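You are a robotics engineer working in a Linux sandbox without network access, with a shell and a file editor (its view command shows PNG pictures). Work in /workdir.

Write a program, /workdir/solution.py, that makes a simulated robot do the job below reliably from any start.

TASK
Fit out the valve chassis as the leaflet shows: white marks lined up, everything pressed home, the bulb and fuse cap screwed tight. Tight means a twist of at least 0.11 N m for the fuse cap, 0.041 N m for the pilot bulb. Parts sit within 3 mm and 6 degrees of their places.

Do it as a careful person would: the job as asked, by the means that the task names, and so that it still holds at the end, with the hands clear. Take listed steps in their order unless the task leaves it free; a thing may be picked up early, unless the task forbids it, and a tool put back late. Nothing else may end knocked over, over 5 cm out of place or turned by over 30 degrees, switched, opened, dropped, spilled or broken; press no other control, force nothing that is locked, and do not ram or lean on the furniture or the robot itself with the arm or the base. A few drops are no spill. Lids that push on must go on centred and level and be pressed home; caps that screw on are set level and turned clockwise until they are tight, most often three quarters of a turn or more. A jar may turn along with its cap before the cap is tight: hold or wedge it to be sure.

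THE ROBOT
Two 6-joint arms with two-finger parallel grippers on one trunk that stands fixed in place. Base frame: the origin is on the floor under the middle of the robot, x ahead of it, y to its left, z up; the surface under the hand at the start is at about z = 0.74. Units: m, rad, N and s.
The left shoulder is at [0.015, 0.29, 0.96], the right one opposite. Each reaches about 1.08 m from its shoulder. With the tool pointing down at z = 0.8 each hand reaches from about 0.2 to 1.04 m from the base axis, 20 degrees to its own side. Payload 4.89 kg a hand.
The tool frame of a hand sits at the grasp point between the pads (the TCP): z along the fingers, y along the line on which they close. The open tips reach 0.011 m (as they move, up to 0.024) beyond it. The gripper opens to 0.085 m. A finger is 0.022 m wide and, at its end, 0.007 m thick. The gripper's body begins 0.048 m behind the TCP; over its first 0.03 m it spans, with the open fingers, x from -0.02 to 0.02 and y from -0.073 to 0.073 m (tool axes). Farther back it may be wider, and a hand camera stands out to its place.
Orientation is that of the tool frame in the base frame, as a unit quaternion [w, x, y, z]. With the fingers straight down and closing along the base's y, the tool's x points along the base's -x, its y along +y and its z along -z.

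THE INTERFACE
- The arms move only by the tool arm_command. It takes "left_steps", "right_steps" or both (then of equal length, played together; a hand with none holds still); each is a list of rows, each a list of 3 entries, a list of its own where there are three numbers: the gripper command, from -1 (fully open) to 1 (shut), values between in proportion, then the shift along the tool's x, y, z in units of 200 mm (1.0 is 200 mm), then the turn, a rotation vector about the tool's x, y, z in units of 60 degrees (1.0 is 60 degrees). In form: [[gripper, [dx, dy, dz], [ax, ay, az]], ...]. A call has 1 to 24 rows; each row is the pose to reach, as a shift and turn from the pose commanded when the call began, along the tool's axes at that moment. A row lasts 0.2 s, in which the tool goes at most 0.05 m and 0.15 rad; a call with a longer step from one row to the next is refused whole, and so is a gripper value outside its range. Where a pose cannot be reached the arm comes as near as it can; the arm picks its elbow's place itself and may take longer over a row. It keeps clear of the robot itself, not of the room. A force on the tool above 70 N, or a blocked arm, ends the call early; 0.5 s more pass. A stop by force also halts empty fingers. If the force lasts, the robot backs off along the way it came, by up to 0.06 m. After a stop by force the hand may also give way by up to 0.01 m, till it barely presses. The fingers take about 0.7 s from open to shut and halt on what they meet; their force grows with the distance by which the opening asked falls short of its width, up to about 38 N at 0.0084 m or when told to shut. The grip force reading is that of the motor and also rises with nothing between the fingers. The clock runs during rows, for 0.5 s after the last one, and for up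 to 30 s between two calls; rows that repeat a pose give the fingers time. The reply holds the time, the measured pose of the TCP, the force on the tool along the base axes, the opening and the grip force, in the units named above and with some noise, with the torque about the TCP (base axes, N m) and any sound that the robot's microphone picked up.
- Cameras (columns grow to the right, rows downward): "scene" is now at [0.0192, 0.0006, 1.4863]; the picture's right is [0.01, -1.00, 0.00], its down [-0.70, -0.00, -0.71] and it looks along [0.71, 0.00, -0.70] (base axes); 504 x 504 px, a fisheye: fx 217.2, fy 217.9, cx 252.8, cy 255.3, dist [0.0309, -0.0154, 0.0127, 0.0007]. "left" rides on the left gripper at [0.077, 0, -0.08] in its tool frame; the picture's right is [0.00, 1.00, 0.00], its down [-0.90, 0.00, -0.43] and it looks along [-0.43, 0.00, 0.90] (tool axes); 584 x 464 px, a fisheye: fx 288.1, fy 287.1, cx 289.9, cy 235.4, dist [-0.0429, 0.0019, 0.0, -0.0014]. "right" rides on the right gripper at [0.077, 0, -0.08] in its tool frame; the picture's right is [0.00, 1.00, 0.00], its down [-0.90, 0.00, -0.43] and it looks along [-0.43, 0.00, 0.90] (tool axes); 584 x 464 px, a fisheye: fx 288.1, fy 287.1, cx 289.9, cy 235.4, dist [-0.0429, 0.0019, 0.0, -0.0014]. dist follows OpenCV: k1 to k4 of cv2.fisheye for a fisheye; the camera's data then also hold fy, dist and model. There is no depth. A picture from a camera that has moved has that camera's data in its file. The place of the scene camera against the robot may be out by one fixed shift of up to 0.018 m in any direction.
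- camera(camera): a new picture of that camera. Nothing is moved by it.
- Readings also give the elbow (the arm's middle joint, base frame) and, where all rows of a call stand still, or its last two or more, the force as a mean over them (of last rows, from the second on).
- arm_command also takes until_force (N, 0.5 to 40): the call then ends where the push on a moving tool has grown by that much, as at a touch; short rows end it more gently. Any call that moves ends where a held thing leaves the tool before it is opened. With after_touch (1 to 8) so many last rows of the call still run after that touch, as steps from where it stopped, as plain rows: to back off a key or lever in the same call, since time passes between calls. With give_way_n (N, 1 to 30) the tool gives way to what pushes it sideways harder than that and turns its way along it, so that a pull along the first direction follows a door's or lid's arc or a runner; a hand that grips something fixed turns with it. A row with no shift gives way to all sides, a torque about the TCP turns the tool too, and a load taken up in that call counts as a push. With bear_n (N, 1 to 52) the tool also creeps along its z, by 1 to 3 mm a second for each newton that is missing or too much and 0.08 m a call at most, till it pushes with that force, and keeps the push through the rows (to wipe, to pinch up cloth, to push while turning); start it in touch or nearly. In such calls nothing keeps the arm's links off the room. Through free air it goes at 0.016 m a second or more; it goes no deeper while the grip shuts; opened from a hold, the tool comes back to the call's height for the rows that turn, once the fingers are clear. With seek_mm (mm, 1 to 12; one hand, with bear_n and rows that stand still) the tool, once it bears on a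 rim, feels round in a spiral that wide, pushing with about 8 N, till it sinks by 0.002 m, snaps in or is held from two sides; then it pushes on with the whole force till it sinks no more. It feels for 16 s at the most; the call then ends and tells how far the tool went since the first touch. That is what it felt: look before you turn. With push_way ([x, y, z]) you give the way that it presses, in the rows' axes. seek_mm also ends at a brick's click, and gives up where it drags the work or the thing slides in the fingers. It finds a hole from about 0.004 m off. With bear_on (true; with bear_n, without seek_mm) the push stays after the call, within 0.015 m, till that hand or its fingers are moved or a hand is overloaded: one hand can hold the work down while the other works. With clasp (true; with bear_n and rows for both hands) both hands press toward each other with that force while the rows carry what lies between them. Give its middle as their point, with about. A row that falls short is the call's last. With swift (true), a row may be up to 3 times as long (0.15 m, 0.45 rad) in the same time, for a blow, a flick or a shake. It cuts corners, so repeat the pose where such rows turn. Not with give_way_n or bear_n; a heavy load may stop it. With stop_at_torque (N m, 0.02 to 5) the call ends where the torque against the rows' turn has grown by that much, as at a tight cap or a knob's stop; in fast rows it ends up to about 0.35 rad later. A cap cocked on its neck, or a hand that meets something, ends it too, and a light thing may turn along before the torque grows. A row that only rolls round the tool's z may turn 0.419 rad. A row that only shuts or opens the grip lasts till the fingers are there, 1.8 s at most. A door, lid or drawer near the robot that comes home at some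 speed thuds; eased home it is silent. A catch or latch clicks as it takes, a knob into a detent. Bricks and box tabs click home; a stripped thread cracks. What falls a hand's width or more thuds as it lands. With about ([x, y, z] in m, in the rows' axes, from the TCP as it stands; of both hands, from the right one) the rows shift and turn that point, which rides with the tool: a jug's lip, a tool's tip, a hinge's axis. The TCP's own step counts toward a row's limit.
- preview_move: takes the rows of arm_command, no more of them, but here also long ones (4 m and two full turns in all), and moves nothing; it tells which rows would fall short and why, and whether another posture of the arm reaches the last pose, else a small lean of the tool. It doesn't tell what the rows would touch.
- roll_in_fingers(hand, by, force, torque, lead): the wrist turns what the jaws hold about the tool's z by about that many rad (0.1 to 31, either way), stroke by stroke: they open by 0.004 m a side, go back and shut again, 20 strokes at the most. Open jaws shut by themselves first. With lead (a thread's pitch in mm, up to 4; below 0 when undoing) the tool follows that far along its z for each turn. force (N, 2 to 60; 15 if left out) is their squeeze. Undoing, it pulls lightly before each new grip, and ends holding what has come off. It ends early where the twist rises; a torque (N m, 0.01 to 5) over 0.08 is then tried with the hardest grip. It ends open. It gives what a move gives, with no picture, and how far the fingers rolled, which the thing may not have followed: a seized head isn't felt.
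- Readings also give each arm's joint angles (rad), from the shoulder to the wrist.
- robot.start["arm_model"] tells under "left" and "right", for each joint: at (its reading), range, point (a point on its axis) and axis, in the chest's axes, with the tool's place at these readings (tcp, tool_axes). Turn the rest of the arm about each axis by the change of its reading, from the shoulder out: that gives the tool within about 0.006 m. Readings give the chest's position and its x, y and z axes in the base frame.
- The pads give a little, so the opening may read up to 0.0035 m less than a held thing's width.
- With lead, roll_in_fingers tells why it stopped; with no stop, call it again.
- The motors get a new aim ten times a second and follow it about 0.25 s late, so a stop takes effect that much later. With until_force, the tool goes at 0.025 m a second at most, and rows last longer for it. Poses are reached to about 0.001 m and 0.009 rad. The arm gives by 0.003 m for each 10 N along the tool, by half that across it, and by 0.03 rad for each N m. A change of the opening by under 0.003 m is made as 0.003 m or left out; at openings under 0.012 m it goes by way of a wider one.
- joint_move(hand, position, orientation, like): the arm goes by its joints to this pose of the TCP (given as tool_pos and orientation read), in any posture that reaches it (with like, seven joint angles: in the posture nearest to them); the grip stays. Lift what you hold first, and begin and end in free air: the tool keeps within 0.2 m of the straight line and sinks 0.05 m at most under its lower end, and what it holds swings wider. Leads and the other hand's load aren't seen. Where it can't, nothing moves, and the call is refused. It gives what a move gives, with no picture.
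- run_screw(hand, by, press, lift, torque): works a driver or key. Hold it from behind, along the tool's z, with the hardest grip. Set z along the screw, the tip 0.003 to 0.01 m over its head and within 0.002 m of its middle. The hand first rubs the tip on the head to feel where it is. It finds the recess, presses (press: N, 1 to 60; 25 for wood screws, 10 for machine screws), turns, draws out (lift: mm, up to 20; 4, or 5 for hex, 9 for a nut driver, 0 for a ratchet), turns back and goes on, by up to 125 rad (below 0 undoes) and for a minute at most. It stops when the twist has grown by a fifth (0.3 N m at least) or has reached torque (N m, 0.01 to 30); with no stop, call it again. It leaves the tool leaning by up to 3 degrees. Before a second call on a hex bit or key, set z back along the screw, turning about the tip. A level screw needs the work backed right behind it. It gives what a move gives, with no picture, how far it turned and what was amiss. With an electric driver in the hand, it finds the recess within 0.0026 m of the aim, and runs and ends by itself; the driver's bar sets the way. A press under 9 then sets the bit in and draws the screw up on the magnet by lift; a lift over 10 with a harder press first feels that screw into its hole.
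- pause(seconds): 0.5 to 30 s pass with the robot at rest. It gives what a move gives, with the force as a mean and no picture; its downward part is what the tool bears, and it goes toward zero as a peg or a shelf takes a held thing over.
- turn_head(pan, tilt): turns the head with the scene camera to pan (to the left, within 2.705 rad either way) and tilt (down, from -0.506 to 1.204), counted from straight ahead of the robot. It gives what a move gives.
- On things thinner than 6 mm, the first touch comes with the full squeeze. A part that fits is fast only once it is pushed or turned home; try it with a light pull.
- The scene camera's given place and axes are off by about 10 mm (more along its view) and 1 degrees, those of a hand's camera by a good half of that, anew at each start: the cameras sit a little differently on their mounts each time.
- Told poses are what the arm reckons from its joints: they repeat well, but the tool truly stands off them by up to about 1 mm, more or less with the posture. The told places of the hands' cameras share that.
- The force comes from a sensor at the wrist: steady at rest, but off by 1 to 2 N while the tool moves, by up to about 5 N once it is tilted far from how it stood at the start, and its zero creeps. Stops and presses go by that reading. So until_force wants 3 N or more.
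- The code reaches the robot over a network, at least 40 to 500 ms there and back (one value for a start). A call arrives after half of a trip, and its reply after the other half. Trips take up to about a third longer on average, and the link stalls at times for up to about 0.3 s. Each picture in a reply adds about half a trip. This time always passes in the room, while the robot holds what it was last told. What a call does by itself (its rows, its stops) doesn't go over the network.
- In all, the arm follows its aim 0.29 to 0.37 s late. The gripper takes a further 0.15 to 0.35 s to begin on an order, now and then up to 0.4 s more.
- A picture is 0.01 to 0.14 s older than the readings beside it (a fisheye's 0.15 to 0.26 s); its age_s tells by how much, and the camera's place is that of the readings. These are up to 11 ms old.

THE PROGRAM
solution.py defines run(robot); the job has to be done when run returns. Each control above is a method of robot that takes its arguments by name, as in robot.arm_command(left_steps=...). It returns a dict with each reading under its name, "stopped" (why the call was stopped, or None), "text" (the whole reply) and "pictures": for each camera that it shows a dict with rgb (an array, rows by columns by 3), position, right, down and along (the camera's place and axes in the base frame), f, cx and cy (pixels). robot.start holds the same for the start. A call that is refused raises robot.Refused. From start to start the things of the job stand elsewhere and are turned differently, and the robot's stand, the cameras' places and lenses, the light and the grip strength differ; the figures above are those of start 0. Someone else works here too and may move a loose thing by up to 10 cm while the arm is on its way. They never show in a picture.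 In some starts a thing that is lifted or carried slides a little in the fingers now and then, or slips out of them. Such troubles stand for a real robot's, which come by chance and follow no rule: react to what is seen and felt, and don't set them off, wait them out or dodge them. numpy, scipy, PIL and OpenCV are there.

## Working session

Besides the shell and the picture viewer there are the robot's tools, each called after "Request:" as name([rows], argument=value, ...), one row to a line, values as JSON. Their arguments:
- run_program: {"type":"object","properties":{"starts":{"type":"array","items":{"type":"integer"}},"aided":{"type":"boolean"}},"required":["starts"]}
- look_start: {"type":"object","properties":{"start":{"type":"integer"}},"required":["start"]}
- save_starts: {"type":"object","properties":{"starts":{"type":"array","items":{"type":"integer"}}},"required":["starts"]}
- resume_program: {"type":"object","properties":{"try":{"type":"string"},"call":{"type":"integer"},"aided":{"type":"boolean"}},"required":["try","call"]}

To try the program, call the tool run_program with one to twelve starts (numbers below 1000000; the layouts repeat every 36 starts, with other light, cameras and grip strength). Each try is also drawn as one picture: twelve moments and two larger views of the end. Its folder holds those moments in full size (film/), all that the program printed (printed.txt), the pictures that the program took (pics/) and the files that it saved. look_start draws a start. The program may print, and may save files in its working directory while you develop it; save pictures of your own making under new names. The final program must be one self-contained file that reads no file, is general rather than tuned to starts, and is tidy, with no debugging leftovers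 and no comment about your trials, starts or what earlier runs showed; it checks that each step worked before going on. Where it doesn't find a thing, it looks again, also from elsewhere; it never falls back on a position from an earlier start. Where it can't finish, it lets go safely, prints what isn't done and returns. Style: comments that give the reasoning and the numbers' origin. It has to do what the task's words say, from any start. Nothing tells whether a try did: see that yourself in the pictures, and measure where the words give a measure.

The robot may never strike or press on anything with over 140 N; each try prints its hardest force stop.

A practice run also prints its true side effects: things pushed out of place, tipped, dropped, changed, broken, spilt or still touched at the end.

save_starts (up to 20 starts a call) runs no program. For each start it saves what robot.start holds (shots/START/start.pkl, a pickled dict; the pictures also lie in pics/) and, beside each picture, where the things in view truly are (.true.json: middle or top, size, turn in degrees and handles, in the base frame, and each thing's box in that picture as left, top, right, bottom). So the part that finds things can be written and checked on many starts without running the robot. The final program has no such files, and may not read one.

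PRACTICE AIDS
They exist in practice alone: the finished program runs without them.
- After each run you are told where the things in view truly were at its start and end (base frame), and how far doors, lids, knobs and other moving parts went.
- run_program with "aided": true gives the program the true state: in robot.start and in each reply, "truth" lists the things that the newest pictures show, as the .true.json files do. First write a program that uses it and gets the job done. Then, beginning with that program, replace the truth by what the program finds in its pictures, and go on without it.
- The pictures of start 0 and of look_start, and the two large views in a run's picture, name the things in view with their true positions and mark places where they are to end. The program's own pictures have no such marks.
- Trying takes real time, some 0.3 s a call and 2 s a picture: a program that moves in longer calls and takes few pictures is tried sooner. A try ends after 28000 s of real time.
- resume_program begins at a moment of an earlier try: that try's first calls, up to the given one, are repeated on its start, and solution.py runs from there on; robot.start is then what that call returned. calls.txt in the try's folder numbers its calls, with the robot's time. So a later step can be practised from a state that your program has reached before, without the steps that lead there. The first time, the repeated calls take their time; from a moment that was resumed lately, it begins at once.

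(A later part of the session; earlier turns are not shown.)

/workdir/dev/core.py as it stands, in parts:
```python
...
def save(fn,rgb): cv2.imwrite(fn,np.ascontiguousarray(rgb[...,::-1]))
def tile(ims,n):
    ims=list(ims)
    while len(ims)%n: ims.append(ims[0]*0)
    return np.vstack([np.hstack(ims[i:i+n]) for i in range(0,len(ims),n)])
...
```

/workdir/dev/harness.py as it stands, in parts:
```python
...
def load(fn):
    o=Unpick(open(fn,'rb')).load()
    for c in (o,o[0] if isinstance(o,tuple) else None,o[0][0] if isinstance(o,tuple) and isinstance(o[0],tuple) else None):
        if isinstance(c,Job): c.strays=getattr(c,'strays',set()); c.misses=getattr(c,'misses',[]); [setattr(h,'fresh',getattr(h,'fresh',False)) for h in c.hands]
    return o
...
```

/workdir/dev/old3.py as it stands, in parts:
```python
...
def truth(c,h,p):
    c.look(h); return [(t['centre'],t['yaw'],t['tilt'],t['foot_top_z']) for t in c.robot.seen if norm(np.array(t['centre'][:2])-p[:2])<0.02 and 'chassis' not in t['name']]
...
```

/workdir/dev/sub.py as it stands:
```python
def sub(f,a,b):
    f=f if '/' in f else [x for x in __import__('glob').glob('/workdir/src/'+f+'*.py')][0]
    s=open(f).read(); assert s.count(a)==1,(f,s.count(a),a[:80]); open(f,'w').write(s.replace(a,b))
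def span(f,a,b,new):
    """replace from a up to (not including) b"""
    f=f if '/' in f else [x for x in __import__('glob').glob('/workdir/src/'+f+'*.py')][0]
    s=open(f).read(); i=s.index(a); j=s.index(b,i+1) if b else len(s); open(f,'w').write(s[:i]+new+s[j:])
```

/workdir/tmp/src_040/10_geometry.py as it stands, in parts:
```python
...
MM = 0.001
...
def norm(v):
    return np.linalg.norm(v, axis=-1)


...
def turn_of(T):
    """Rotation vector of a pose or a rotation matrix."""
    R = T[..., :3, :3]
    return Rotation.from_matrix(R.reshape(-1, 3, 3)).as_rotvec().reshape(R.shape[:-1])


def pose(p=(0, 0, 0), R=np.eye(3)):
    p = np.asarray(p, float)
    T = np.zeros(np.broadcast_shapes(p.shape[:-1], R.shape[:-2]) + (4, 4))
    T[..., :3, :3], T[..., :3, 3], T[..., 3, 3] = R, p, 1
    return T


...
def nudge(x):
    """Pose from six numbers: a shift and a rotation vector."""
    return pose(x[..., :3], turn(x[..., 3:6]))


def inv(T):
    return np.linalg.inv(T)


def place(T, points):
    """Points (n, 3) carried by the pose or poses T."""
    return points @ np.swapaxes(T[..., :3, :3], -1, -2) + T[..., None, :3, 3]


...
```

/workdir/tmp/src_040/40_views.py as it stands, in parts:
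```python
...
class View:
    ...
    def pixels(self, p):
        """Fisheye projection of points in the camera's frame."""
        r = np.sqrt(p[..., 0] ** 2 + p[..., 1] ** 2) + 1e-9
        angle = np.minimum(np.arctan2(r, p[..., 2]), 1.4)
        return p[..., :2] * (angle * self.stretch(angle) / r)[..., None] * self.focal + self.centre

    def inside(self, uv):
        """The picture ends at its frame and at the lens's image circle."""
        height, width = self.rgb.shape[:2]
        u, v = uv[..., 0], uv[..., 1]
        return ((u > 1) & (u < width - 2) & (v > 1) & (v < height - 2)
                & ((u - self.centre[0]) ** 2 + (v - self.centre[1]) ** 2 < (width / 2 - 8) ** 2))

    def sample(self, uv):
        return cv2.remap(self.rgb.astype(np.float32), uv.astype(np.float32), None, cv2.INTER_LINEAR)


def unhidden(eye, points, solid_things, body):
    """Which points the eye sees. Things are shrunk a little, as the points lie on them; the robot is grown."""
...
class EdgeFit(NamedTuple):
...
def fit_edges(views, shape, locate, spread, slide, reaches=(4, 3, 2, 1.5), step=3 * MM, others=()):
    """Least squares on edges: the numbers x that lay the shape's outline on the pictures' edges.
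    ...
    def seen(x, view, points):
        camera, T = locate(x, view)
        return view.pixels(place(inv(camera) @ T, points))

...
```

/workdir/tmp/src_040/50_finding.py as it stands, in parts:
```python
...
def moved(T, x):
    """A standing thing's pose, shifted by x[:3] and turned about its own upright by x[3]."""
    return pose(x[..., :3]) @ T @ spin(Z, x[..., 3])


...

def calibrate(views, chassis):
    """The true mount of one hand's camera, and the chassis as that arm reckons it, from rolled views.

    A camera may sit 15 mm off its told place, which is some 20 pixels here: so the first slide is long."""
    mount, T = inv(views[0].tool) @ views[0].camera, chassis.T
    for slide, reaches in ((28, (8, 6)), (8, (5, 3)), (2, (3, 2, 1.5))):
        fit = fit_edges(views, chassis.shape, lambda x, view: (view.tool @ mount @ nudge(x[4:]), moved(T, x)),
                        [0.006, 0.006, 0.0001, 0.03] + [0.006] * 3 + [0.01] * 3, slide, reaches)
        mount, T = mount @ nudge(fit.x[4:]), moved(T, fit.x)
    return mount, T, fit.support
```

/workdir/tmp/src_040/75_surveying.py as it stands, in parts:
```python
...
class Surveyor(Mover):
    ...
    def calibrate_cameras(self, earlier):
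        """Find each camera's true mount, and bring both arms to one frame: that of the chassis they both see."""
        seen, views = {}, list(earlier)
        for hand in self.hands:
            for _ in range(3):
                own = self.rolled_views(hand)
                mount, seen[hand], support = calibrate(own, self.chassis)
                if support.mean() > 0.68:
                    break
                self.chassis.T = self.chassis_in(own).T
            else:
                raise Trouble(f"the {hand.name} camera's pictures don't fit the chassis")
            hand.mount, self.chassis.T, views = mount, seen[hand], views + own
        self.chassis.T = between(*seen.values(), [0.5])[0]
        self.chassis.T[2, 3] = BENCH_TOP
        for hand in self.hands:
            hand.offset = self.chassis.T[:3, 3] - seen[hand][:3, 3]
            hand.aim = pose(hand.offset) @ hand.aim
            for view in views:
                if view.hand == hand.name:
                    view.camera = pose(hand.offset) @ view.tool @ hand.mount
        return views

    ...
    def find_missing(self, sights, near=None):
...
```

View /workdir/tmp/a.png

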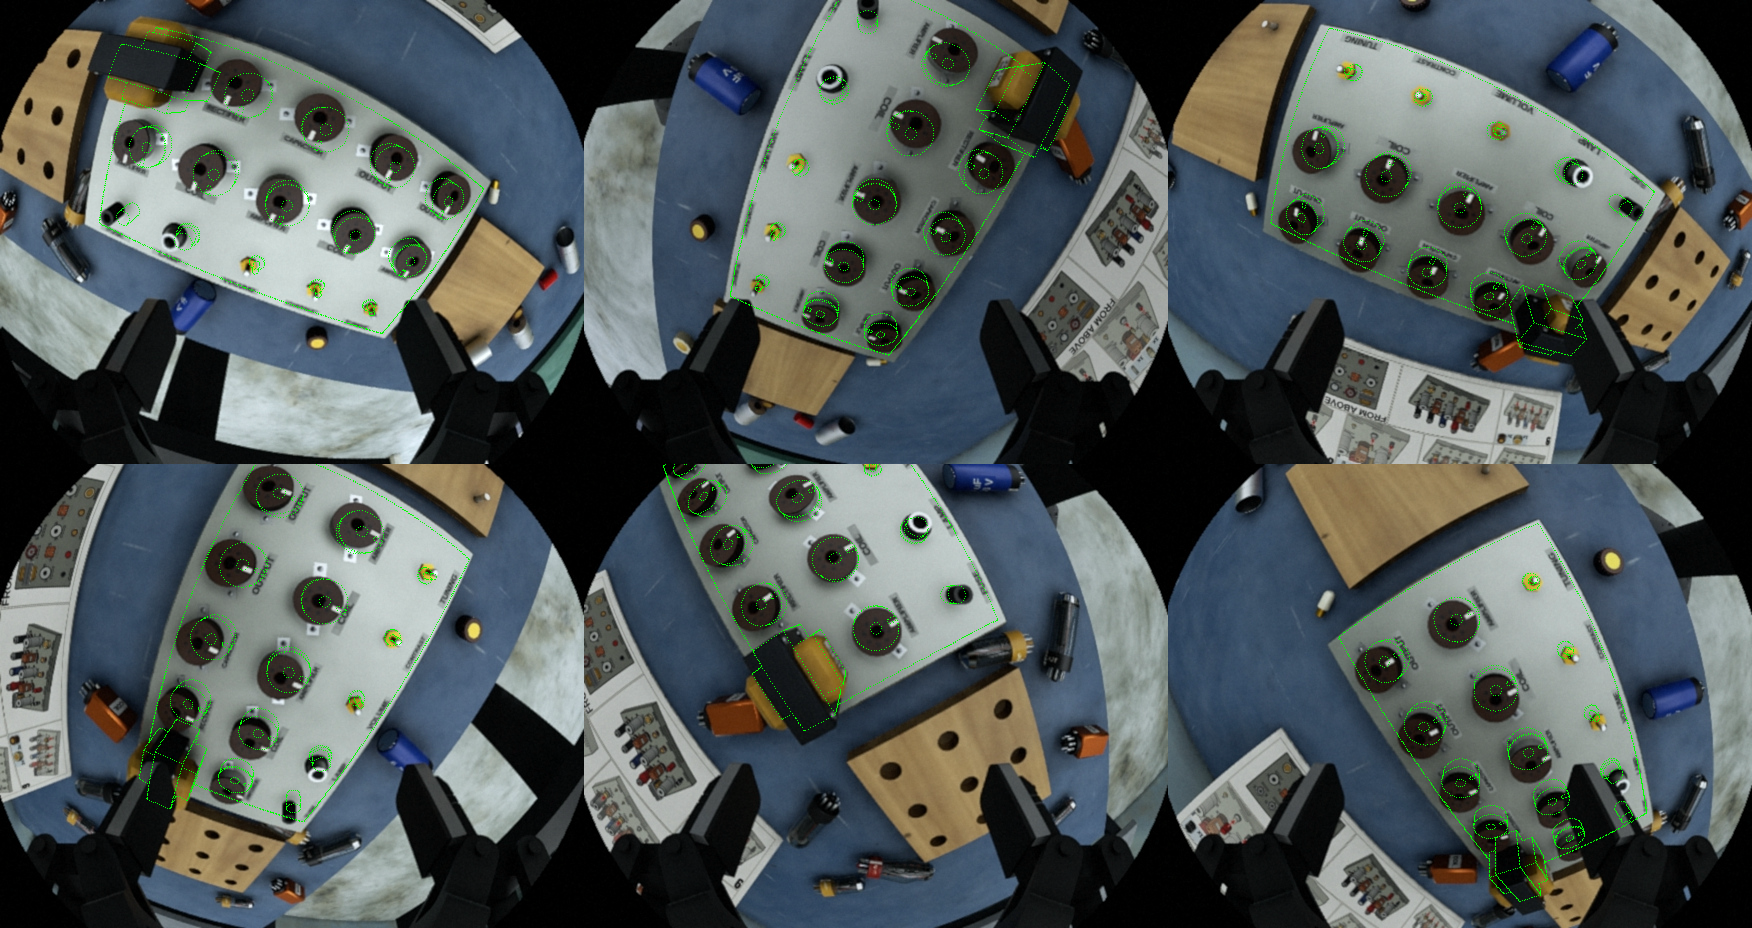

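```bash
cd /workdir; export OMP_NUM_THREADS=1 OPENBLAS_NUM_THREADS=1; sed -n 1,294p src/10_geometry.py | grep -n "def " ; sed -n '/^def climb/,/^$/p' src/10_geometry.py src/45_colours.py; cat src/45_colours.py | sed -n 60,171p
cat > tmp/a30.py <<'E'
import sys,glob; sys.path.insert(0,'/workdir/dev')
from harness import *
def cal(views, chassis, dz):
    mount, T = inv(views[0].tool) @ views[0].camera @ pose(Z*dz), chassis.T
    m0=inv(views[0].tool) @ views[0].camera
    o=[]
    for slide, reaches in ((28, (8, 6)), (8, (5, 3)), (2, (3, 2, 1.5))):
        fit = fit_edges(views, chassis.shape, lambda x, view: (view.tool @ mount @ nudge(x[4:]), moved(T, x)),
                        [0.006, 0.006, 0.0001, 0.03] + [0.006] * 3 + [0.01] * 3, slide, reaches)
        mount, T = mount @ nudge(fit.x[4:]), moved(T, fit.x); o.append(round(fit.support.mean(),2))
    return o,((inv(m0)@mount)[:3,3]*1000).round(1), np.degrees(turn_of(inv(m0)@mount)).round(1)
for f in sorted(glob.glob('runs/041_start30/rec/*calibrate.pkl'))[:2]+sorted(glob.glob('runs/041_start24/rec/*calibrate.pkl')):
    (views,ch),k,tr=load(f); print(f)
    for dz in (-0.015,-0.008,0,0.008,0.015,0.022): print(dz,*cal(views,ch,dz))
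E
python3 tmp/a30.py; grep -h "# calibrate" runs/041_start*/log.txt runs/039*/log.txt | cut -c1-200
```

```text
23:def norm(v):
27:def unit(v):
32:def turn(vector):
38:def turn_of(T):
44:def pose(p=(0, 0, 0), R=np.eye(3)):
51:def spin(axis, angle):
55:def nudge(x):
60:def inv(T):
64:def place(T, points):
69:def axes(z, x):
77:def level(heading):
81:def grid(*values):
86:def angle_between(a, b):
90:def between(a, b, shares):
96:def swept(tools):
103:def backed(tools, distance):
118:    def radius(self, z):
121:    def gap(self, points):
132:    def hit(self, eye, rays, grow):
146:    def faces(self):
154:    def on_face(self, face, u, v):
169:    def outline(self, eye, step):
171:        def spaced(length, least):
200:def box(colour, xs, ys, zs, T=np.eye(4)):
206:def rod(colour, zs, radius, at=(0, 0), top_radius=None, rims=(True, True)):
213:def lathe(colour, *profile):
220:def bar(a, b, half_x, half_y):
227:    def __init__(self, *solids):
234:    def gap(self, points, within):
245:    def hull(self):
250:    def hits(self, eye, rays, grow=0.0):
260:    def skin(self):
281:    def __init__(self, name, shape, T):
286:    def middle(self):
289:    def gap(self, points, within):
292:    def hits(self, eye, rays, grow=0.0):
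def climb(value, x, spread, rounds, batch=48):
    """Cross-entropy search for a maximum near x: sample, keep the best, narrow."""
    x, spread = np.array(x, float), np.array(spread, float)
    for _ in range(rounds):
        xs = x + spread * RANDOM.standard_normal((batch, len(x)))
        xs[0] = x
        best = xs[np.argsort(value(xs))[-batch // 6:]]
        x, spread = best.mean(0), 0.5 * spread + 0.5 * best.std(0)
    return x
        d = codes - (shaded + lit) / 2
        own.append(-0.5 * np.log(np.linalg.det(cov)) - 4 * np.log1p(np.sum(d @ np.linalg.inv(cov) * d, 1) / 5))
    own = np.array(own, np.float32)
    return own, np.log(0.85 * np.exp(own) + 0.15 * np.exp(own).mean(0))


@lru_cache(maxsize=4)
def ray_grid(size, focal, centre, dist):
    """The ray of each block of 2 x 2 pixels, in the camera's frame."""
    v, u = grid(np.arange(0.5, size[0], 2), np.arange(0.5, size[1], 2))
    d = (np.stack([u, v], 1) - centre) / focal
    angles = np.linspace(0, 1.4, 200)
    angle = np.interp(norm(d), angles * np.polyval([*dist[::-1], 1], angles ** 2), angles)
    return np.c_[unit(d) * np.sin(angle)[:, None], np.cos(angle)].astype(np.float32)


class Sight:
    """A view set against the things known so far: for each pixel, what should lie there and how far off."""

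    def __init__(self, view, things, with_room=False):
        self.view, self.eye, self.things = view, view.camera[:3, 3], []
        self.height, self.width = view.rgb.shape[:2]
        self.rays = ray_grid(view.rgb.shape[:2], tuple(view.focal), tuple(view.centre),
                             tuple(view.dist)) @ view.camera[:3, :3].T.astype(np.float32)
        v, u = grid(np.arange(0, self.height, 2), np.arange(0, self.width, 2))
        self.depth = np.where(view.inside(np.stack([u, v], 1)), 9.0, 0.0).astype(np.float32)
        self.material = np.full(len(self.depth), COLOUR["room"], np.uint8)
        for thing in view.body:
            self.add(thing, 2.5 * MM)
        for thing in things:
            self.add(thing, (-5 if thing.name == "bench" else 0.5) * MM)
        if not with_room:
            self.depth[self.material == COLOUR["room"]] = 0
        # Exposure and colour cast differ from picture to picture; the blue bench tells both.
        rgb = view.rgb[::2, ::2].reshape(-1, 3).astype(float)
        open_bench = (self.material == COLOUR["bench"]) & (self.depth > 0) & (self.depth < 0.7)
        blue = rgb[open_bench & (rgb[:, 2] > 1.25 * rgb[:, 0] + 5) & (rgb[:, 2] < 2.4 * rgb[:, 0])]
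        gain = BENCH_COLOUR / np.median(blue, 0) if len(blue) > 300 else np.ones(3)
        low, high = log_colour([0, 300])
        smooth = cv2.GaussianBlur(view.rgb.astype(np.float32), (0, 0), 0.6)
        steps = np.rint((log_colour(smooth * gain) - low) / (high - low) * (LEVELS - 1)).clip(0, LEVELS - 1)
        self.code = (steps @ [LEVELS ** 2, LEVELS, 1]).astype(np.int32).ravel()

    def add(self, thing, grow=0.0):
        self.things.append(thing)
        for solid, near, depth in thing.hits(self.eye, self.rays, grow):
            front = depth < self.depth[near]
            self.depth[near[front]], self.material[near[front]] = depth[front], COLOUR[solid.colour]

    def evidence(self, p, colours):
        """For points in the camera's frame: whether they show, and the log odds of those materials there."""
        uv = self.view.pixels(p) + 0.5
        u = uv[..., 0].astype(np.int32).clip(0, self.width - 1)
        v = uv[..., 1].astype(np.int32).clip(0, self.height - 1)
        block, code = (v >> 1) * (self.width // 2) + (u >> 1), self.code[v * self.width + u]
        own, background = colour_tables()
        shows = np.sqrt(np.einsum("...i,...i", p, p)) < self.depth[block] + 3 * MM
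        return shows, (own[colours, code] - background[self.material[block], code]).clip(-2.5, 2.0)

    def weigh(self, shape, T, samples):
        """The solid angle that each sample of the shape's skin fills at the poses T, and its evidence."""
        points, normals, colours = (a[:samples] for a in shape.skin[:3])
        seen_from = (inv(self.view.camera) @ T).astype(np.float32)
        p = place(seen_from, points)
        normals = normals @ np.swapaxes(seen_from[..., :3, :3], -1, -2)
        facing = -np.einsum("...i,...i", p, normals)
        shows, odds = self.evidence(p, colours)
        silver = colours == COLOUR["silver"]
        if silver.any():
            # Where polished metal mirrors the ground, as a standing can's side does, it may have any colour.
            shows &= ~silver | (odds > 0) | ((p + 2 * facing[..., None] * normals) @ self.view.camera[2, :3] > 0)
        areas = np.maximum(facing, 0) * shows * (shape.skin[3] / len(points))
        return areas / np.einsum("...i,...i", p, p) ** 1.5, np.maximum(odds, DOUBT[colours])

    def faces(self, point):
        return bool(self.view.inside(self.view.pixels(place(inv(self.view.camera), point[None])))[0])


def merit(sights, shape, T, samples):
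    """Sum of the evidence over all pixels that the shape would cover."""
    return sum(np.sum(np.prod(s.weigh(shape, T, samples), 0), -1) for s in sights)


def likeness(sights, shape, T):
    """Mean evidence over the shape (up to 2; over 1 for the right thing), and the pixels that it rests on."""
    weights, odds = np.concatenate([s.weigh(shape, T, 1500) for s in sights], -1)
    return float(weights @ odds / max(weights.sum(), 1e-9)), float(weights.sum() * sights[0].view.focal[0] ** 2)


def halo(sights, shape, T):
    """Mean evidence just outside the shape's outline: high where it is only a piece of something larger."""
    points, normals, colours = (a[:1500] for a in shape.skin[:3])
    total, count = 0.0, 1e-9
    for sight in sights:
        seen_from = inv(sight.view.camera) @ T
        p = place(seen_from, points + 4 * MM * normals)
        grazing = np.abs(np.sum(unit(p) * (normals @ seen_from[:3, :3].T), 1)) < 0.3
        shows, odds = sight.evidence(p, colours)
        weight = grazing * shows / np.sum(p * p, 1)
        total, count = total + weight @ odds, count + weight.sum()
    return total / count


def climb(value, x, spread, rounds, batch=48):
    """Cross-entropy search for a maximum near x: sample, keep the best, narrow."""
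    x, spread = np.array(x, float), np.array(spread, float)
    for _ in range(rounds):
        xs = x + spread * RANDOM.standard_normal((batch, len(x)))
        xs[0] = x
        best = xs[np.argsort(value(xs))[-batch // 6:]]
        x, spread = best.mean(0), 0.5 * spread + 0.5 * best.std(0)
    return x
runs/041_start30/rec/0016_calibrate.pkl
-0.015 [np.float64(0.18), np.float64(0.23), np.float64(0.29)] [ 0.7  2.8 -6.7] [ 0.6  0.5 -1.1]
-0.008 [np.float64(0.2), np.float64(0.25), np.float64(0.28)] [15.   1.2  2.8] [ 0.9 -2.7 -1.8]
0 [np.float64(0.22), np.float64(0.25), np.float64(0.31)] [1.  2.6 7.6] [ 0.9  0.2 -0.2]
0.008 [np.float64(0.3), np.float64(0.83), np.float64(0.83)] [ 0.8 -0.7 17.6] [ 0.5  0.3 -0.1]
0.015 [np.float64(0.81), np.float64(0.83), np.float64(0.83)] [ 0.8 -0.8 17.7] [ 0.5  0.3 -0.1]
0.022 [np.float64(0.82), np.float64(0.83), np.float64(0.83)] [ 0.8 -0.8 17.7] [ 0.5  0.3 -0.1]
runs/041_start30/rec/0029_calibrate.pkl
-0.015 [np.float64(0.2), np.float64(0.24), np.float64(0.28)] [ 6.4  4.8 -2.3] [ 1.  -0.7 -1. ]
-0.008 [np.float64(0.22), np.float64(0.26), np.float64(0.29)] [16.1  2.   4.4] [ 1.  -2.7 -1.9]
0 [np.float64(0.24), np.float64(0.27), np.float64(0.32)] [4.4 3.7 8.8] [ 1.1 -0.4 -0.6]
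0.008 [np.float64(0.63), np.float64(0.83), np.float64(0.84)] [ 0.9 -1.  18. ] [ 0.5  0.3 -0.1]
0.015 [np.float64(0.82), np.float64(0.83), np.float64(0.84)] [ 0.9 -1.  18. ] [ 0.5  0.3 -0.1]
0.022 [np.float64(0.82), np.float64(0.83), np.float64(0.84)] [ 0.9 -1.  18. ] [ 0.5  0.3 -0.1]
runs/041_start24/rec/0016_calibrate.pkl
-0.015 [np.float64(0.12), np.float64(0.14), np.float64(0.19)] [-30.3  12.7  -2.5] [ 1.4  5.3 -1.7]
-0.008 [np.float64(0.15), np.float64(0.18), np.float64(0.23)] [-4.4  9.   2.5] [ 0.7  0.2 -0.1]
0 [np.float64(0.15), np.float64(0.17), np.float64(0.22)] [-4.3  6.6  5.8] [ 1.2  1.2 -0.2]
0.008 [np.float64(0.15), np.float64(0.18), np.float64(0.21)] [-9.3  5.1 18.3] [ 1.5  1.  -1.6]
0.015 [np.float64(0.16), np.float64(0.16), np.float64(0.21)] [-24.7  16.3  21.4] [ 2.8  4.3 -1.7]
0.022 [np.float64(0.15), np.float64(0.17), np.float64(0.21)] [-13.8   4.8  22.3] [0.6 2.8 0.5]
runs/041_start24/rec/0029_calibrate.pkl
-0.015 [np.float64(0.21), np.float64(0.65), np.float64(0.82)] [-2.8  6.4  3.7] [ 0.4 -0.1 -0.1]
-0.008 [np.float64(0.4), np.float64(0.8), np.float64(0.82)] [-2.8  6.4  3.8] [ 0.4 -0.1 -0.1]
0 [np.float64(0.8), np.float64(0.8), np.float64(0.82)] [-2.7  6.5  3.5] [ 0.4 -0.1 -0. ]
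0.008 [np.float64(0.79), np.float64(0.8), np.float64(0.82)] [-2.7  6.5  3.5] [ 0.4 -0.1 -0. ]
0.015 [np.float64(0.24), np.float64(0.79), np.float64(0.82)] [-2.8  6.4  3.7] [ 0.4 -0.1 -0. ]
0.022 [np.float64(0.21), np.float64(0.23), np.float64(0.31)] [-4.7 -1.8 14.6] [-1.1  0.2  0.5]
runs/041_start24/rec/0042_calibrate.pkl
-0.015 [np.float64(0.75), np.float64(0.82), np.float64(0.83)] [ 5.8  3.5 -6. ] [-0.4 -0.1  0.1]
-0.008 [np.float64(0.8), np.float64(0.82), np.float64(0.83)] [ 5.8  3.5 -6. ] [-0.4 -0.1  0.1]
0 [np.float64(0.8), np.float64(0.82), np.float64(0.83)] [ 5.8  3.5 -6. ] [-0.4 -0.1  0.1]
0.008 [np.float64(0.21), np.float64(0.29), np.float64(0.33)] [10.8 -3.5  8.7] [-1.7 -1.3 -0.3]
0.015 [np.float64(0.25), np.float64(0.3), np.float64(0.33)] [10.9 -3.   8.7] [-1.7 -1.3 -0.2]
0.022 [np.float64(0.16), np.float64(0.22), np.float64(0.24)] [ 10.9 -12.8  20.7] [-3.3 -1.8 -1. ]
# calibrate chassis[875.5, -72.5, 787.2] -> (<[68.8, -5.3, -77.5] z[-0.41, 0.021, 0.912]> <[884.0, -74.9, 740.0] z[0.0, 0.0, 1.0]> [0.17, 0.18, 0.22, 0.22, 0.22, 0.28]) cpu 1.8
# calibrate chassis[816.8, -72.8, 787.2] -> (<[69.7, -3.6, -79.7] z[-0.423, -0.001, 0.906]> <[817.6, -70.9, 740.6] z[0.0, 0.0, 1.0]> [0.87, 0.81, 0.64, 0.82, 0.86, 0.91]) cpu 1.8
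# calibrate chassis[817.6, -70.9, 787.8] -> (<[76.2, 5.6, -85.8] z[-0.437, -0.001, 0.899]> <[817.9, -71.0, 740.5] z[0.0, 0.0, 1.0]> [0.84, 0.85, 0.75, 0.86, 0.79, 0.88]) cpu 1.8
# calibrate chassis[639.1, -92.8, 787.2] -> (<[72.6, -2.2, -73.8] z[-0.425, 0.008, 0.905]> <[642.1, -94.3, 740.2] z[0.0, 0.0, 1.0]> [0.85, 0.87, 0.87, 0.86, 0.78, 0.87]) cpu 1.8
# calibrate chassis[642.1, -94.3, 787.5] -> (<[76.0, 2.3, -81.3] z[-0.432, -0.012, 0.902]> <[641.9, -93.5, 740.9] z[0.0, 0.0, 1.0]> [0.86, 0.85, 0.86, 0.88, 0.82, 0.89]) cpu 1.7
# calibrate chassis[828.0, 74.2, 787.2] -> (<[75.9, 2.3, -81.1] z[-0.43, -0.001, 0.903]> <[832.8, 80.2, 740.4] z[0.0, 0.0, 1.0]> [0.83, 0.87, 0.89, 0.88, 0.83, 0.84]) cpu 1.8
# calibrate chassis[832.8, 80.2, 787.6] -> (<[80.5, 0.4, -88.2] z[-0.427, 0.01, 0.904]> <[833.0, 80.2, 740.6] z[0.0, 0.0, 1.0]> [0.84, 0.83, 0.8, 0.82, 0.85, 0.89]) cpu 1.8
# calibrate chassis[838.5, -33.0, 787.2] -> (<[72.9, 2.6, -83.0] z[-0.428, -0.0, 0.904]> <[834.0, -35.1, 740.0] z[0.0, 0.0, 1.0]> [0.88, 0.86, 0.84, 0.84, 0.83, 0.87]) cpu 1.9
# calibrate chassis[834.0, -35.1, 787.2] -> (<[81.6, -2.0, -78.2] z[-0.422, -0.008, 0.907]> <[834.0, -35.0, 740.8] z[0.0, 0.0, 1.0]> [0.84, 0.84, 0.83, 0.87, 0.79, 0.85]) cpu 1.8
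# calibrate chassis[730.7, 25.3, 787.2] -> (<[69.9, 1.3, -74.5] z[-0.416, 0.005, 0.909]> <[728.2, 37.7, 740.3] z[0.0, 0.0, 1.0]> [0.33, 0.34, 0.24, 0.35, 0.3, 0.34]) cpu 1.9
# calibrate chassis[736.7, 26.6, 787.2] -> (<[68.5, 4.7, -74.1] z[-0.412, -0.005, 0.911]> <[728.2, 35.0, 740.2] z[0.0, 0.0, 1.0]> [0.22, 0.34, 0.37, 0.35, 0.28, 0.32]) cpu 1.7
# calibrate chassis[736.2, 26.8, 787.2] -> (<[68.6, 3.1, -73.9] z[-0.413, 0.0, 0.911]> <[728.3, 34.9, 740.2] z[0.0, 0.0, 1.0]> [0.25, 0.35, 0.3, 0.35, 0.27, 0.31]) cpu 1.8
# calibrate chassis[634.9, 7.1, 787.2] -> (<[80.8, -1.7, -84.6] z[-0.427, 0.006, 0.904]> <[631.5, 6.7, 740.0] z[0.0, 0.0, 1.0]> [0.91, 0.89, 0.89, 0.87, 0.89, 0.92]) cpu 1.9
# calibrate chassis[631.5, 6.7, 787.2] -> (<[80.0, -0.8, -78.5] z[-0.435, 0.003, 0.901]> <[631.7, 7.5, 740.3] z[0.0, 0.0, 1.0]> [0.88, 0.86, 0.85, 0.85, 0.8, 0.89]) cpu 1.8
# calibrate chassis[663.1, -87.5, 787.2] -> (<[79.6, -0.0, -84.9] z[-0.443, -0.002, 0.897]> <[663.3, -87.1, 740.8] z[0.0, 0.0, 1.0]> [0.87, 0.86, 0.87, 0.89, 0.84, 0.84]) cpu 1.9
# calibrate chassis[663.3, -87.1, 788.1] -> (<[81.8, 5.1, -80.1] z[-0.433, -0.009, 0.901]> <[663.3, -86.1, 740.7] z[0.0, 0.0, 1.0]> [0.89, 0.87, 0.85, 0.85, 0.87, 0.88]) cpu 1.9
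# calibrate chassis[633.5, -66.9, 787.2] -> (<[81.8, -3.9, -79.0] z[-0.433, 0.0, 0.901]> <[632.9, -70.2, 740.3] z[0.0, 0.0, 1.0]> [0.86, 0.85, 0.89, 0.84, 0.85, 0.86]) cpu 1.8
# calibrate chassis[632.9, -70.2, 787.5] -> (<[77.6, 8.6, -69.3] z[-0.436, -0.006, 0.9]> <[633.0, -69.7, 740.3] z[0.0, 0.0, 1.0]> [0.84, 0.83, 0.87, 0.87, 0.84, 0.87]) cpu 1.7
# calibrate chassis[677.8, -123.5, 787.2] -> (<[73.3, 1.6, -84.9] z[-0.428, 0.007, 0.904]> <[683.1, -119.8, 739.8] z[0.0, 0.0, 1.0]> [0.85, 0.82, 0.89, 0.83, 0.81, 0.86]) cpu 1.8
# calibrate chassis[683.1, -119.8, 787.1] -> (<[85.5, 1.1, -90.8] z[-0.434, -0.002, 0.901]> <[682.9, -120.2, 740.2] z[0.0, 0.0, 1.0]> [0.86, 0.86, 0.88, 0.86, 0.86, 0.9]) cpu 1.7
# calibrate chassis[675.7, 24.6, 787.2] -> (<[73.6, -0.7, -80.6] z[-0.43, -0.004, 0.903]> <[679.5, 24.5, 740.3] z[0.0, 0.0, 1.0]> [0.85, 0.89, 0.86, 0.86, 0.8, 0.88]) cpu 2.0
# calibrate chassis[679.5, 24.5, 787.5] -> (<[76.0, -1.4, -81.6] z[-0.433, 0.004, 0.901]> <[679.8, 24.6, 740.4] z[0.0, 0.0, 1.0]> [0.81, 0.84, 0.82, 0.88, 0.8, 0.87]) cpu 2.0
# calibrate chassis[728.2, 31.7, 787.2] -> (<[70.0, -0.3, -77.3] z[-0.435, -0.009, 0.9]> <[733.2, 30.0, 740.1] z[0.0, 0.0, 1.0]> [0.83, 0.86, 0.9, 0.85, 0.83, 0.83]) cpu 1.8
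# calibrate chassis[733.2, 30.0, 787.3] -> (<[76.0, 0.4, -79.4] z[-0.428, 0.006, 0.904]> <[732.8, 29.8, 740.1] z[0.0, 0.0, 1.0]> [0.85, 0.86, 0.87, 0.84, 0.85, 0.89]) cpu 1.8
# calibrate chassis[735.6, -23.2, 787.2] -> (<[78.0, 3.4, -76.9] z[-0.434, -0.001, 0.901]> <[733.5, -19.1, 739.2] z[0.0, 0.0, 1.0]> [0.8, 0.83, 0.86, 0.82, 0.79, 0.8]) cpu 1.9
# calibrate chassis[733.5, -19.1, 786.4] -> (<[82.7, 6.8, -77.4] z[-0.428, -0.001, 0.904]> <[732.5, -19.6, 739.2] z[0.0, 0.0, 1.0]> [0.84, 0.85, 0.88, 0.84, 0.86, 0.9]) cpu 1.9
# calibrate chassis[756.4, -53.6, 787.2] -> (<[76.9, 6.7, -80.7] z[-0.426, 0.005, 0.905]> <[760.7, -53.1, 740.0] z[0.0, 0.0, 1.0]> [0.85, 0.89, 0.85, 0.85, 0.8, 0.84]) cpu 1.9
# calibrate chassis[760.7, -53.1, 787.2] -> (<[71.5, 0.4, -76.5] z[-0.426, 0.0, 0.905]> <[760.5, -52.3, 739.9] z[0.0, 0.0, 1.0]> [0.85, 0.83, 0.87, 0.87, 0.81, 0.85]) cpu 1.9
# calibrate chassis[823.9, 35.8, 787.2] -> (<[74.5, -7.4, -87.8] z[-0.44, 0.001, 0.898]> <[833.3, 29.7, 740.0] z[0.0, 0.0, 1.0]> [0.82, 0.87, 0.89, 0.86, 0.83, 0.87]) cpu 1.9
# calibrate chassis[833.3, 29.7, 787.2] -> (<[81.4, -1.8, -86.2] z[-0.433, -0.002, 0.901]> <[832.8, 30.5, 740.1] z[0.0, 0.0, 1.0]> [0.84, 0.88, 0.83, 0.86, 0.84, 0.87]) cpu 1.9
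# calibrate chassis[757.4, -23.9, 787.2] -> (<[72.3, 6.8, -79.8] z[-0.43, -0.005, 0.903]> <[759.5, -19.4, 739.3] z[0.0, 0.0, 1.0]> [0.86, 0.87, 0.9, 0.86, 0.85, 0.84]) cpu 1.9
# calibrate chassis[759.5, -19.4, 786.5] -> (<[83.1, -4.3, -87.0] z[-0.429, 0.013, 0.903]> <[759.5, -20.1, 739.3] z[0.0, 0.0, 1.0]> [0.84, 0.85, 0.87, 0.83, 0.85, 0.91]) cpu 1.9
```

```bash
cd /workdir; export OMP_NUM_THREADS=1 OPENBLAS_NUM_THREADS=1; cat dev/sub.py; python3 - <<'E'
import sys; sys.path.insert(0,'/workdir/dev')
from sub import *
span('50','def calibrate(views, chassis):','    return mount, T, fit.support\n','''def calibrate(views, chassis):
    """The true mount of one hand's camera and the chassis as that arm reckons it, from rolled views. Or None.

    A camera may sit 20 mm off its told place. Across its view that is some 25 pixels, so the first slide is long.
    Along its view it changes the chassis's size, which the fit follows over about 8 mm: so it starts at several."""
    for nearer in np.array([0, 12, -12, 24, -24]) * MM:
        mount, T = inv(views[0].tool) @ views[0].camera @ pose(Z * nearer), chassis.T
        for slide, reaches in ((28, (8, 6)), (8, (5, 3)), (2, (3, 2, 1.5))):
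            fit = fit_edges(views, chassis.shape, lambda x, view: (view.tool @ mount @ nudge(x[4:]), moved(T, x)),
                            [0.006, 0.006, 0.0001, 0.03] + [0.006] * 3 + [0.01] * 3, slide, reaches)
            mount, T = mount @ nudge(fit.x[4:]), moved(T, fit.x)
        # A true fit lays over 0.8 of the outline on edges, a false one under 0.4.
        if fit.support.mean() > 0.68:
            return mount, T
    return None
''')
E
tail -22 src/50_finding.py
```

```text
def sub(f,a,b):
    f=f if '/' in f else [x for x in __import__('glob').glob('/workdir/src/'+f+'*.py')][0]
    s=open(f).read(); assert s.count(a)==1,(f,s.count(a),a[:80]); open(f,'w').write(s.replace(a,b))
def span(f,a,b,new):
    """replace from a up to (not including) b"""
    f=f if '/' in f else [x for x in __import__('glob').glob('/workdir/src/'+f+'*.py')][0]
    s=open(f).read(); i=s.index(a); j=s.index(b,i+1) if b else len(s); open(f,'w').write(s[:i]+new+s[j:])
    """A standing thing's pose by its edges, and the share of them that the views bear out."""
    fit = fit_edges(views, thing.shape, lambda x, view: (view.camera, moved(thing.T, x)), spread, slide,
                    others=[t for t in things if t is not thing and t.name != "bench"])
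    return moved(thing.T, fit.x), fit.support.mean()


def calibrate(views, chassis):
    """The true mount of one hand's camera and the chassis as that arm reckons it, from rolled views. Or None.

    A camera may sit 20 mm off its told place. Across its view that is some 25 pixels, so the first slide is long.
    Along its view it changes the chassis's size, which the fit follows over about 8 mm: so it starts at several."""
    for nearer in np.array([0, 12, -12, 24, -24]) * MM:
        mount, T = inv(views[0].tool) @ views[0].camera @ pose(Z * nearer), chassis.T
        for slide, reaches in ((28, (8, 6)), (8, (5, 3)), (2, (3, 2, 1.5))):
            fit = fit_edges(views, chassis.shape, lambda x, view: (view.tool @ mount @ nudge(x[4:]), moved(T, x)),
                            [0.006, 0.006, 0.0001, 0.03] + [0.006] * 3 + [0.01] * 3, slide, reaches)
            mount, T = mount @ nudge(fit.x[4:]), moved(T, fit.x)
        # A true fit lays over 0.8 of the outline on edges, a false one under 0.4.
        if fit.support.mean() > 0.68:
            return mount, T
    return None
    return mount, T, fit.support
```

```bash
cd /workdir; export OMP_NUM_THREADS=1 OPENBLAS_NUM_THREADS=1; cat > tmp/chk.py <<'E'
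import sys,glob; sys.path.insert(0,'/workdir/dev')
from harness import *
TN={"capacitor":"smoothing capacitor","coil":"coil module","rectifier":"rectifier valve","can":"screening can","hood":"bulb hood","bulb":"pilot bulb","fuse":"long fuse"}
for s in sys.argv[1:]:
    c=load('tmp/st/00%s.pkl'%s); tr=load(glob.glob(f'runs/041_start{s}/rec/*truth.pkl')[0]); tr=list(tr.values()) if isinstance(tr,dict) else tr
    print('==',s,[(t.name,(t.T[:2,3]*1000).round().tolist(),round(np.degrees(np.arctan2(t.T[1,0],t.T[0,0])))) for t in c.things[:5]], 'missing',list((c.wanted-Counter(p.name for p in c.loose)).elements()))
    for p in c.loose:
        tt=[x for x in tr if x['name']==TN.get(p.name,p.name)]; pitch=np.degrees(np.arccos(np.clip(p.T[2,2],-1,1)))
        if not tt: print('   ?',p.name,(p.middle*1000).round(),round(pitch)); continue
        x=min(tt,key=lambda x:norm(x['centre']-p.middle)); d=norm(x['centre']-p.middle)*1000
        if d>5.5 or abs(pitch-x['tilt'])>6: print('   BAD',p.name,(p.middle*1000).round(),round(pitch),'truth',x['centre'],x['tilt'],len(tt))
E
python3 tmp/chk.py 24 25 28 29 32 33 34 35
```

```text
== 24 [('bench', [853.0, -67.0], 0), ('chassis', [818.0, -71.0], 91), ('leaflet', [891.0, -239.0], 28), ('rack', [723.0, 240.0], 0), ('board', [770.0, -401.0], 12)] missing []
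== 25 [('bench', [764.0, -23.0], 0), ('chassis', [642.0, -94.0], -172), ('leaflet', [859.0, 20.0], 2), ('rack', [624.0, -331.0], 0), ('board', [623.0, 291.0], 0)] missing []
   ? tuning knob [ 760. -380.  749.] 0
   ? small knob [ 614. -457.  749.] 0
   ? small knob [ 561. -350.  768.] 0
   BAD fuse [683. 292. 768.] 142 truth [0.557, -0.268, 0.76] 0 1
== 28 [('bench', [901.0, 80.0], 90), ('chassis', [833.0, 80.0], -90), ('leaflet', [1054.0, 80.0], -8), ('rack', [823.0, 390.0], 0), ('board', [823.0, -245.0], -1)] missing []
   ? tuning knob [ 679. -132.  749.] 0
   ? small knob [ 722. -382.  749.] 0
   ? small knob [686. -32. 749.] 0
== 29 [('bench', [901.0, 29.0], 90), ('chassis', [834.0, -35.0], -178), ('leaflet', [1045.0, 51.0], -1), ('rack', [823.0, 340.0], 0), ('board', [823.0, -280.0], 0)] missing []
   ? tuning knob [ 746. -259.  765.] 0
   BAD small knob [ 871. -168.  752.] 90 truth [0.98, -0.225, 0.749] 0 1
== 32 [('bench', [760.0, 29.0], 90), ('chassis', [632.0, 7.0], 94), ('leaflet', [861.0, 144.0], 9), ('rack', [623.0, 340.0], 0), ('board', [623.0, -280.0], 0)] missing []
== 33 [('bench', [817.0, -125.0], 0), ('chassis', [663.0, -87.0], 20), ('leaflet', [930.0, -115.0], 8), ('rack', [673.0, 190.0], 0), ('board', [673.0, -431.0], 0)] missing []
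   ? tuning knob [ 801. -351.  749.] 0
   BAD small knob [ 557. -536.  749.] 0 truth [0.507, -0.385, 0.749] 0 1
   BAD fuse cap [ 808. -463.  750.] 180 truth [0.808, -0.463, 0.75] 0 1
== 34 [('bench', [763.0, -73.0], 90), ('chassis', [633.0, -70.0], -90), ('leaflet', [873.0, 5.0], 9), ('rack', [623.0, 240.0], 0), ('board', [658.0, -367.0], 77)] missing []
   ? tuning knob [ 471. -432.  749.] 0
   ? small knob [ 583. -513.  749.] 0
   ? small knob [ 459. -236.  748.] 0
== 35 [('bench', [814.0, -121.0], 90), ('chassis', [683.0, -120.0], -90), ('leaflet', [900.0, -188.0], 5), ('rack', [673.0, 190.0], 0), ('board', [673.0, -429.0], 90)] missing []
   ? tuning knob [ 776. -548.  749.] 0
```

```bash
cd /workdir; export OMP_NUM_THREADS=1 OPENBLAS_NUM_THREADS=1; python3 - <<'E'
import sys; sys.path.insert(0,'/workdir/dev')
from sub import *
sub('50','    return None\n    return mount, T, fit.support\n','    return None\n')
sub('75','''                mount, seen[hand], support = calibrate(own, self.chassis)
                if support.mean() > 0.68:
                    break
''','''                found = calibrate(own, self.chassis)
                if found:
                    break
''')
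sub('75','''            hand.mount, self.chassis.T, views = mount, seen[hand], views + own
''','''            hand.mount, seen[hand] = found
            self.chassis.T, views = seen[hand], views + own
''')
E
cat > tmp/ov.py <<'E'
import sys,glob; sys.path.insert(0,'/workdir/dev')
from harness import *
def top(s):
    c=load('tmp/st/00%s.pkl'%s); _,views=load(sorted(glob.glob(f'runs/041_start{s}/rec/*find_missing.pkl'))[0])
    res=0.0015; xs=np.arange(1.2,0.4,-res); ys=c.chassis.T[1,3]+np.arange(0.62,-0.62,-res); P=np.dstack([*np.meshgrid(xs,ys,indexing='ij'),np.full((len(xs),len(ys)),0.75)])
    best=np.full(P.shape[:2],9.0); im=np.zeros(P.shape,np.uint8)
    for v in views:
        p=place(inv(v.camera),P.reshape(-1,3)); uv=v.pixels(p); d=norm((P.reshape(-1,3)-v.camera[:3,3])[:,:2])
        ok=v.inside(uv)&unhidden(v.camera[:3,3],P.reshape(-1,3),[],v.body); d=np.where(ok,d,9).reshape(best.shape); m=d<best
        im[m]=v.sample(uv.reshape(*best.shape,2))[m]; best[m]=d[m]
    im=np.clip(im*1.3,0,255).astype(np.uint8)
    for t in c.things[1:]:
        q=place(t.T,t.shape.hull); uv=np.c_[(ys[0]-q[:,1])/res,(xs[0]-q[:,0])/res].astype(np.int32); cv2.polylines(im,[cv2.convexHull(uv)],True,(0,255,0),1)
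        cv2.putText(im,t.name[:9],tuple(uv.mean(0).astype(int).tolist()),0,0.35,(255,255,0),1)
    cv2.putText(im,s,(5,20),0,0.7,(255,255,255),2); return im
save('tmp/a.png',tile([top(s) for s in sys.argv[1:]],2))
E
python3 tmp/ov.py 24 25 28 29
```

```text
(no output)
```

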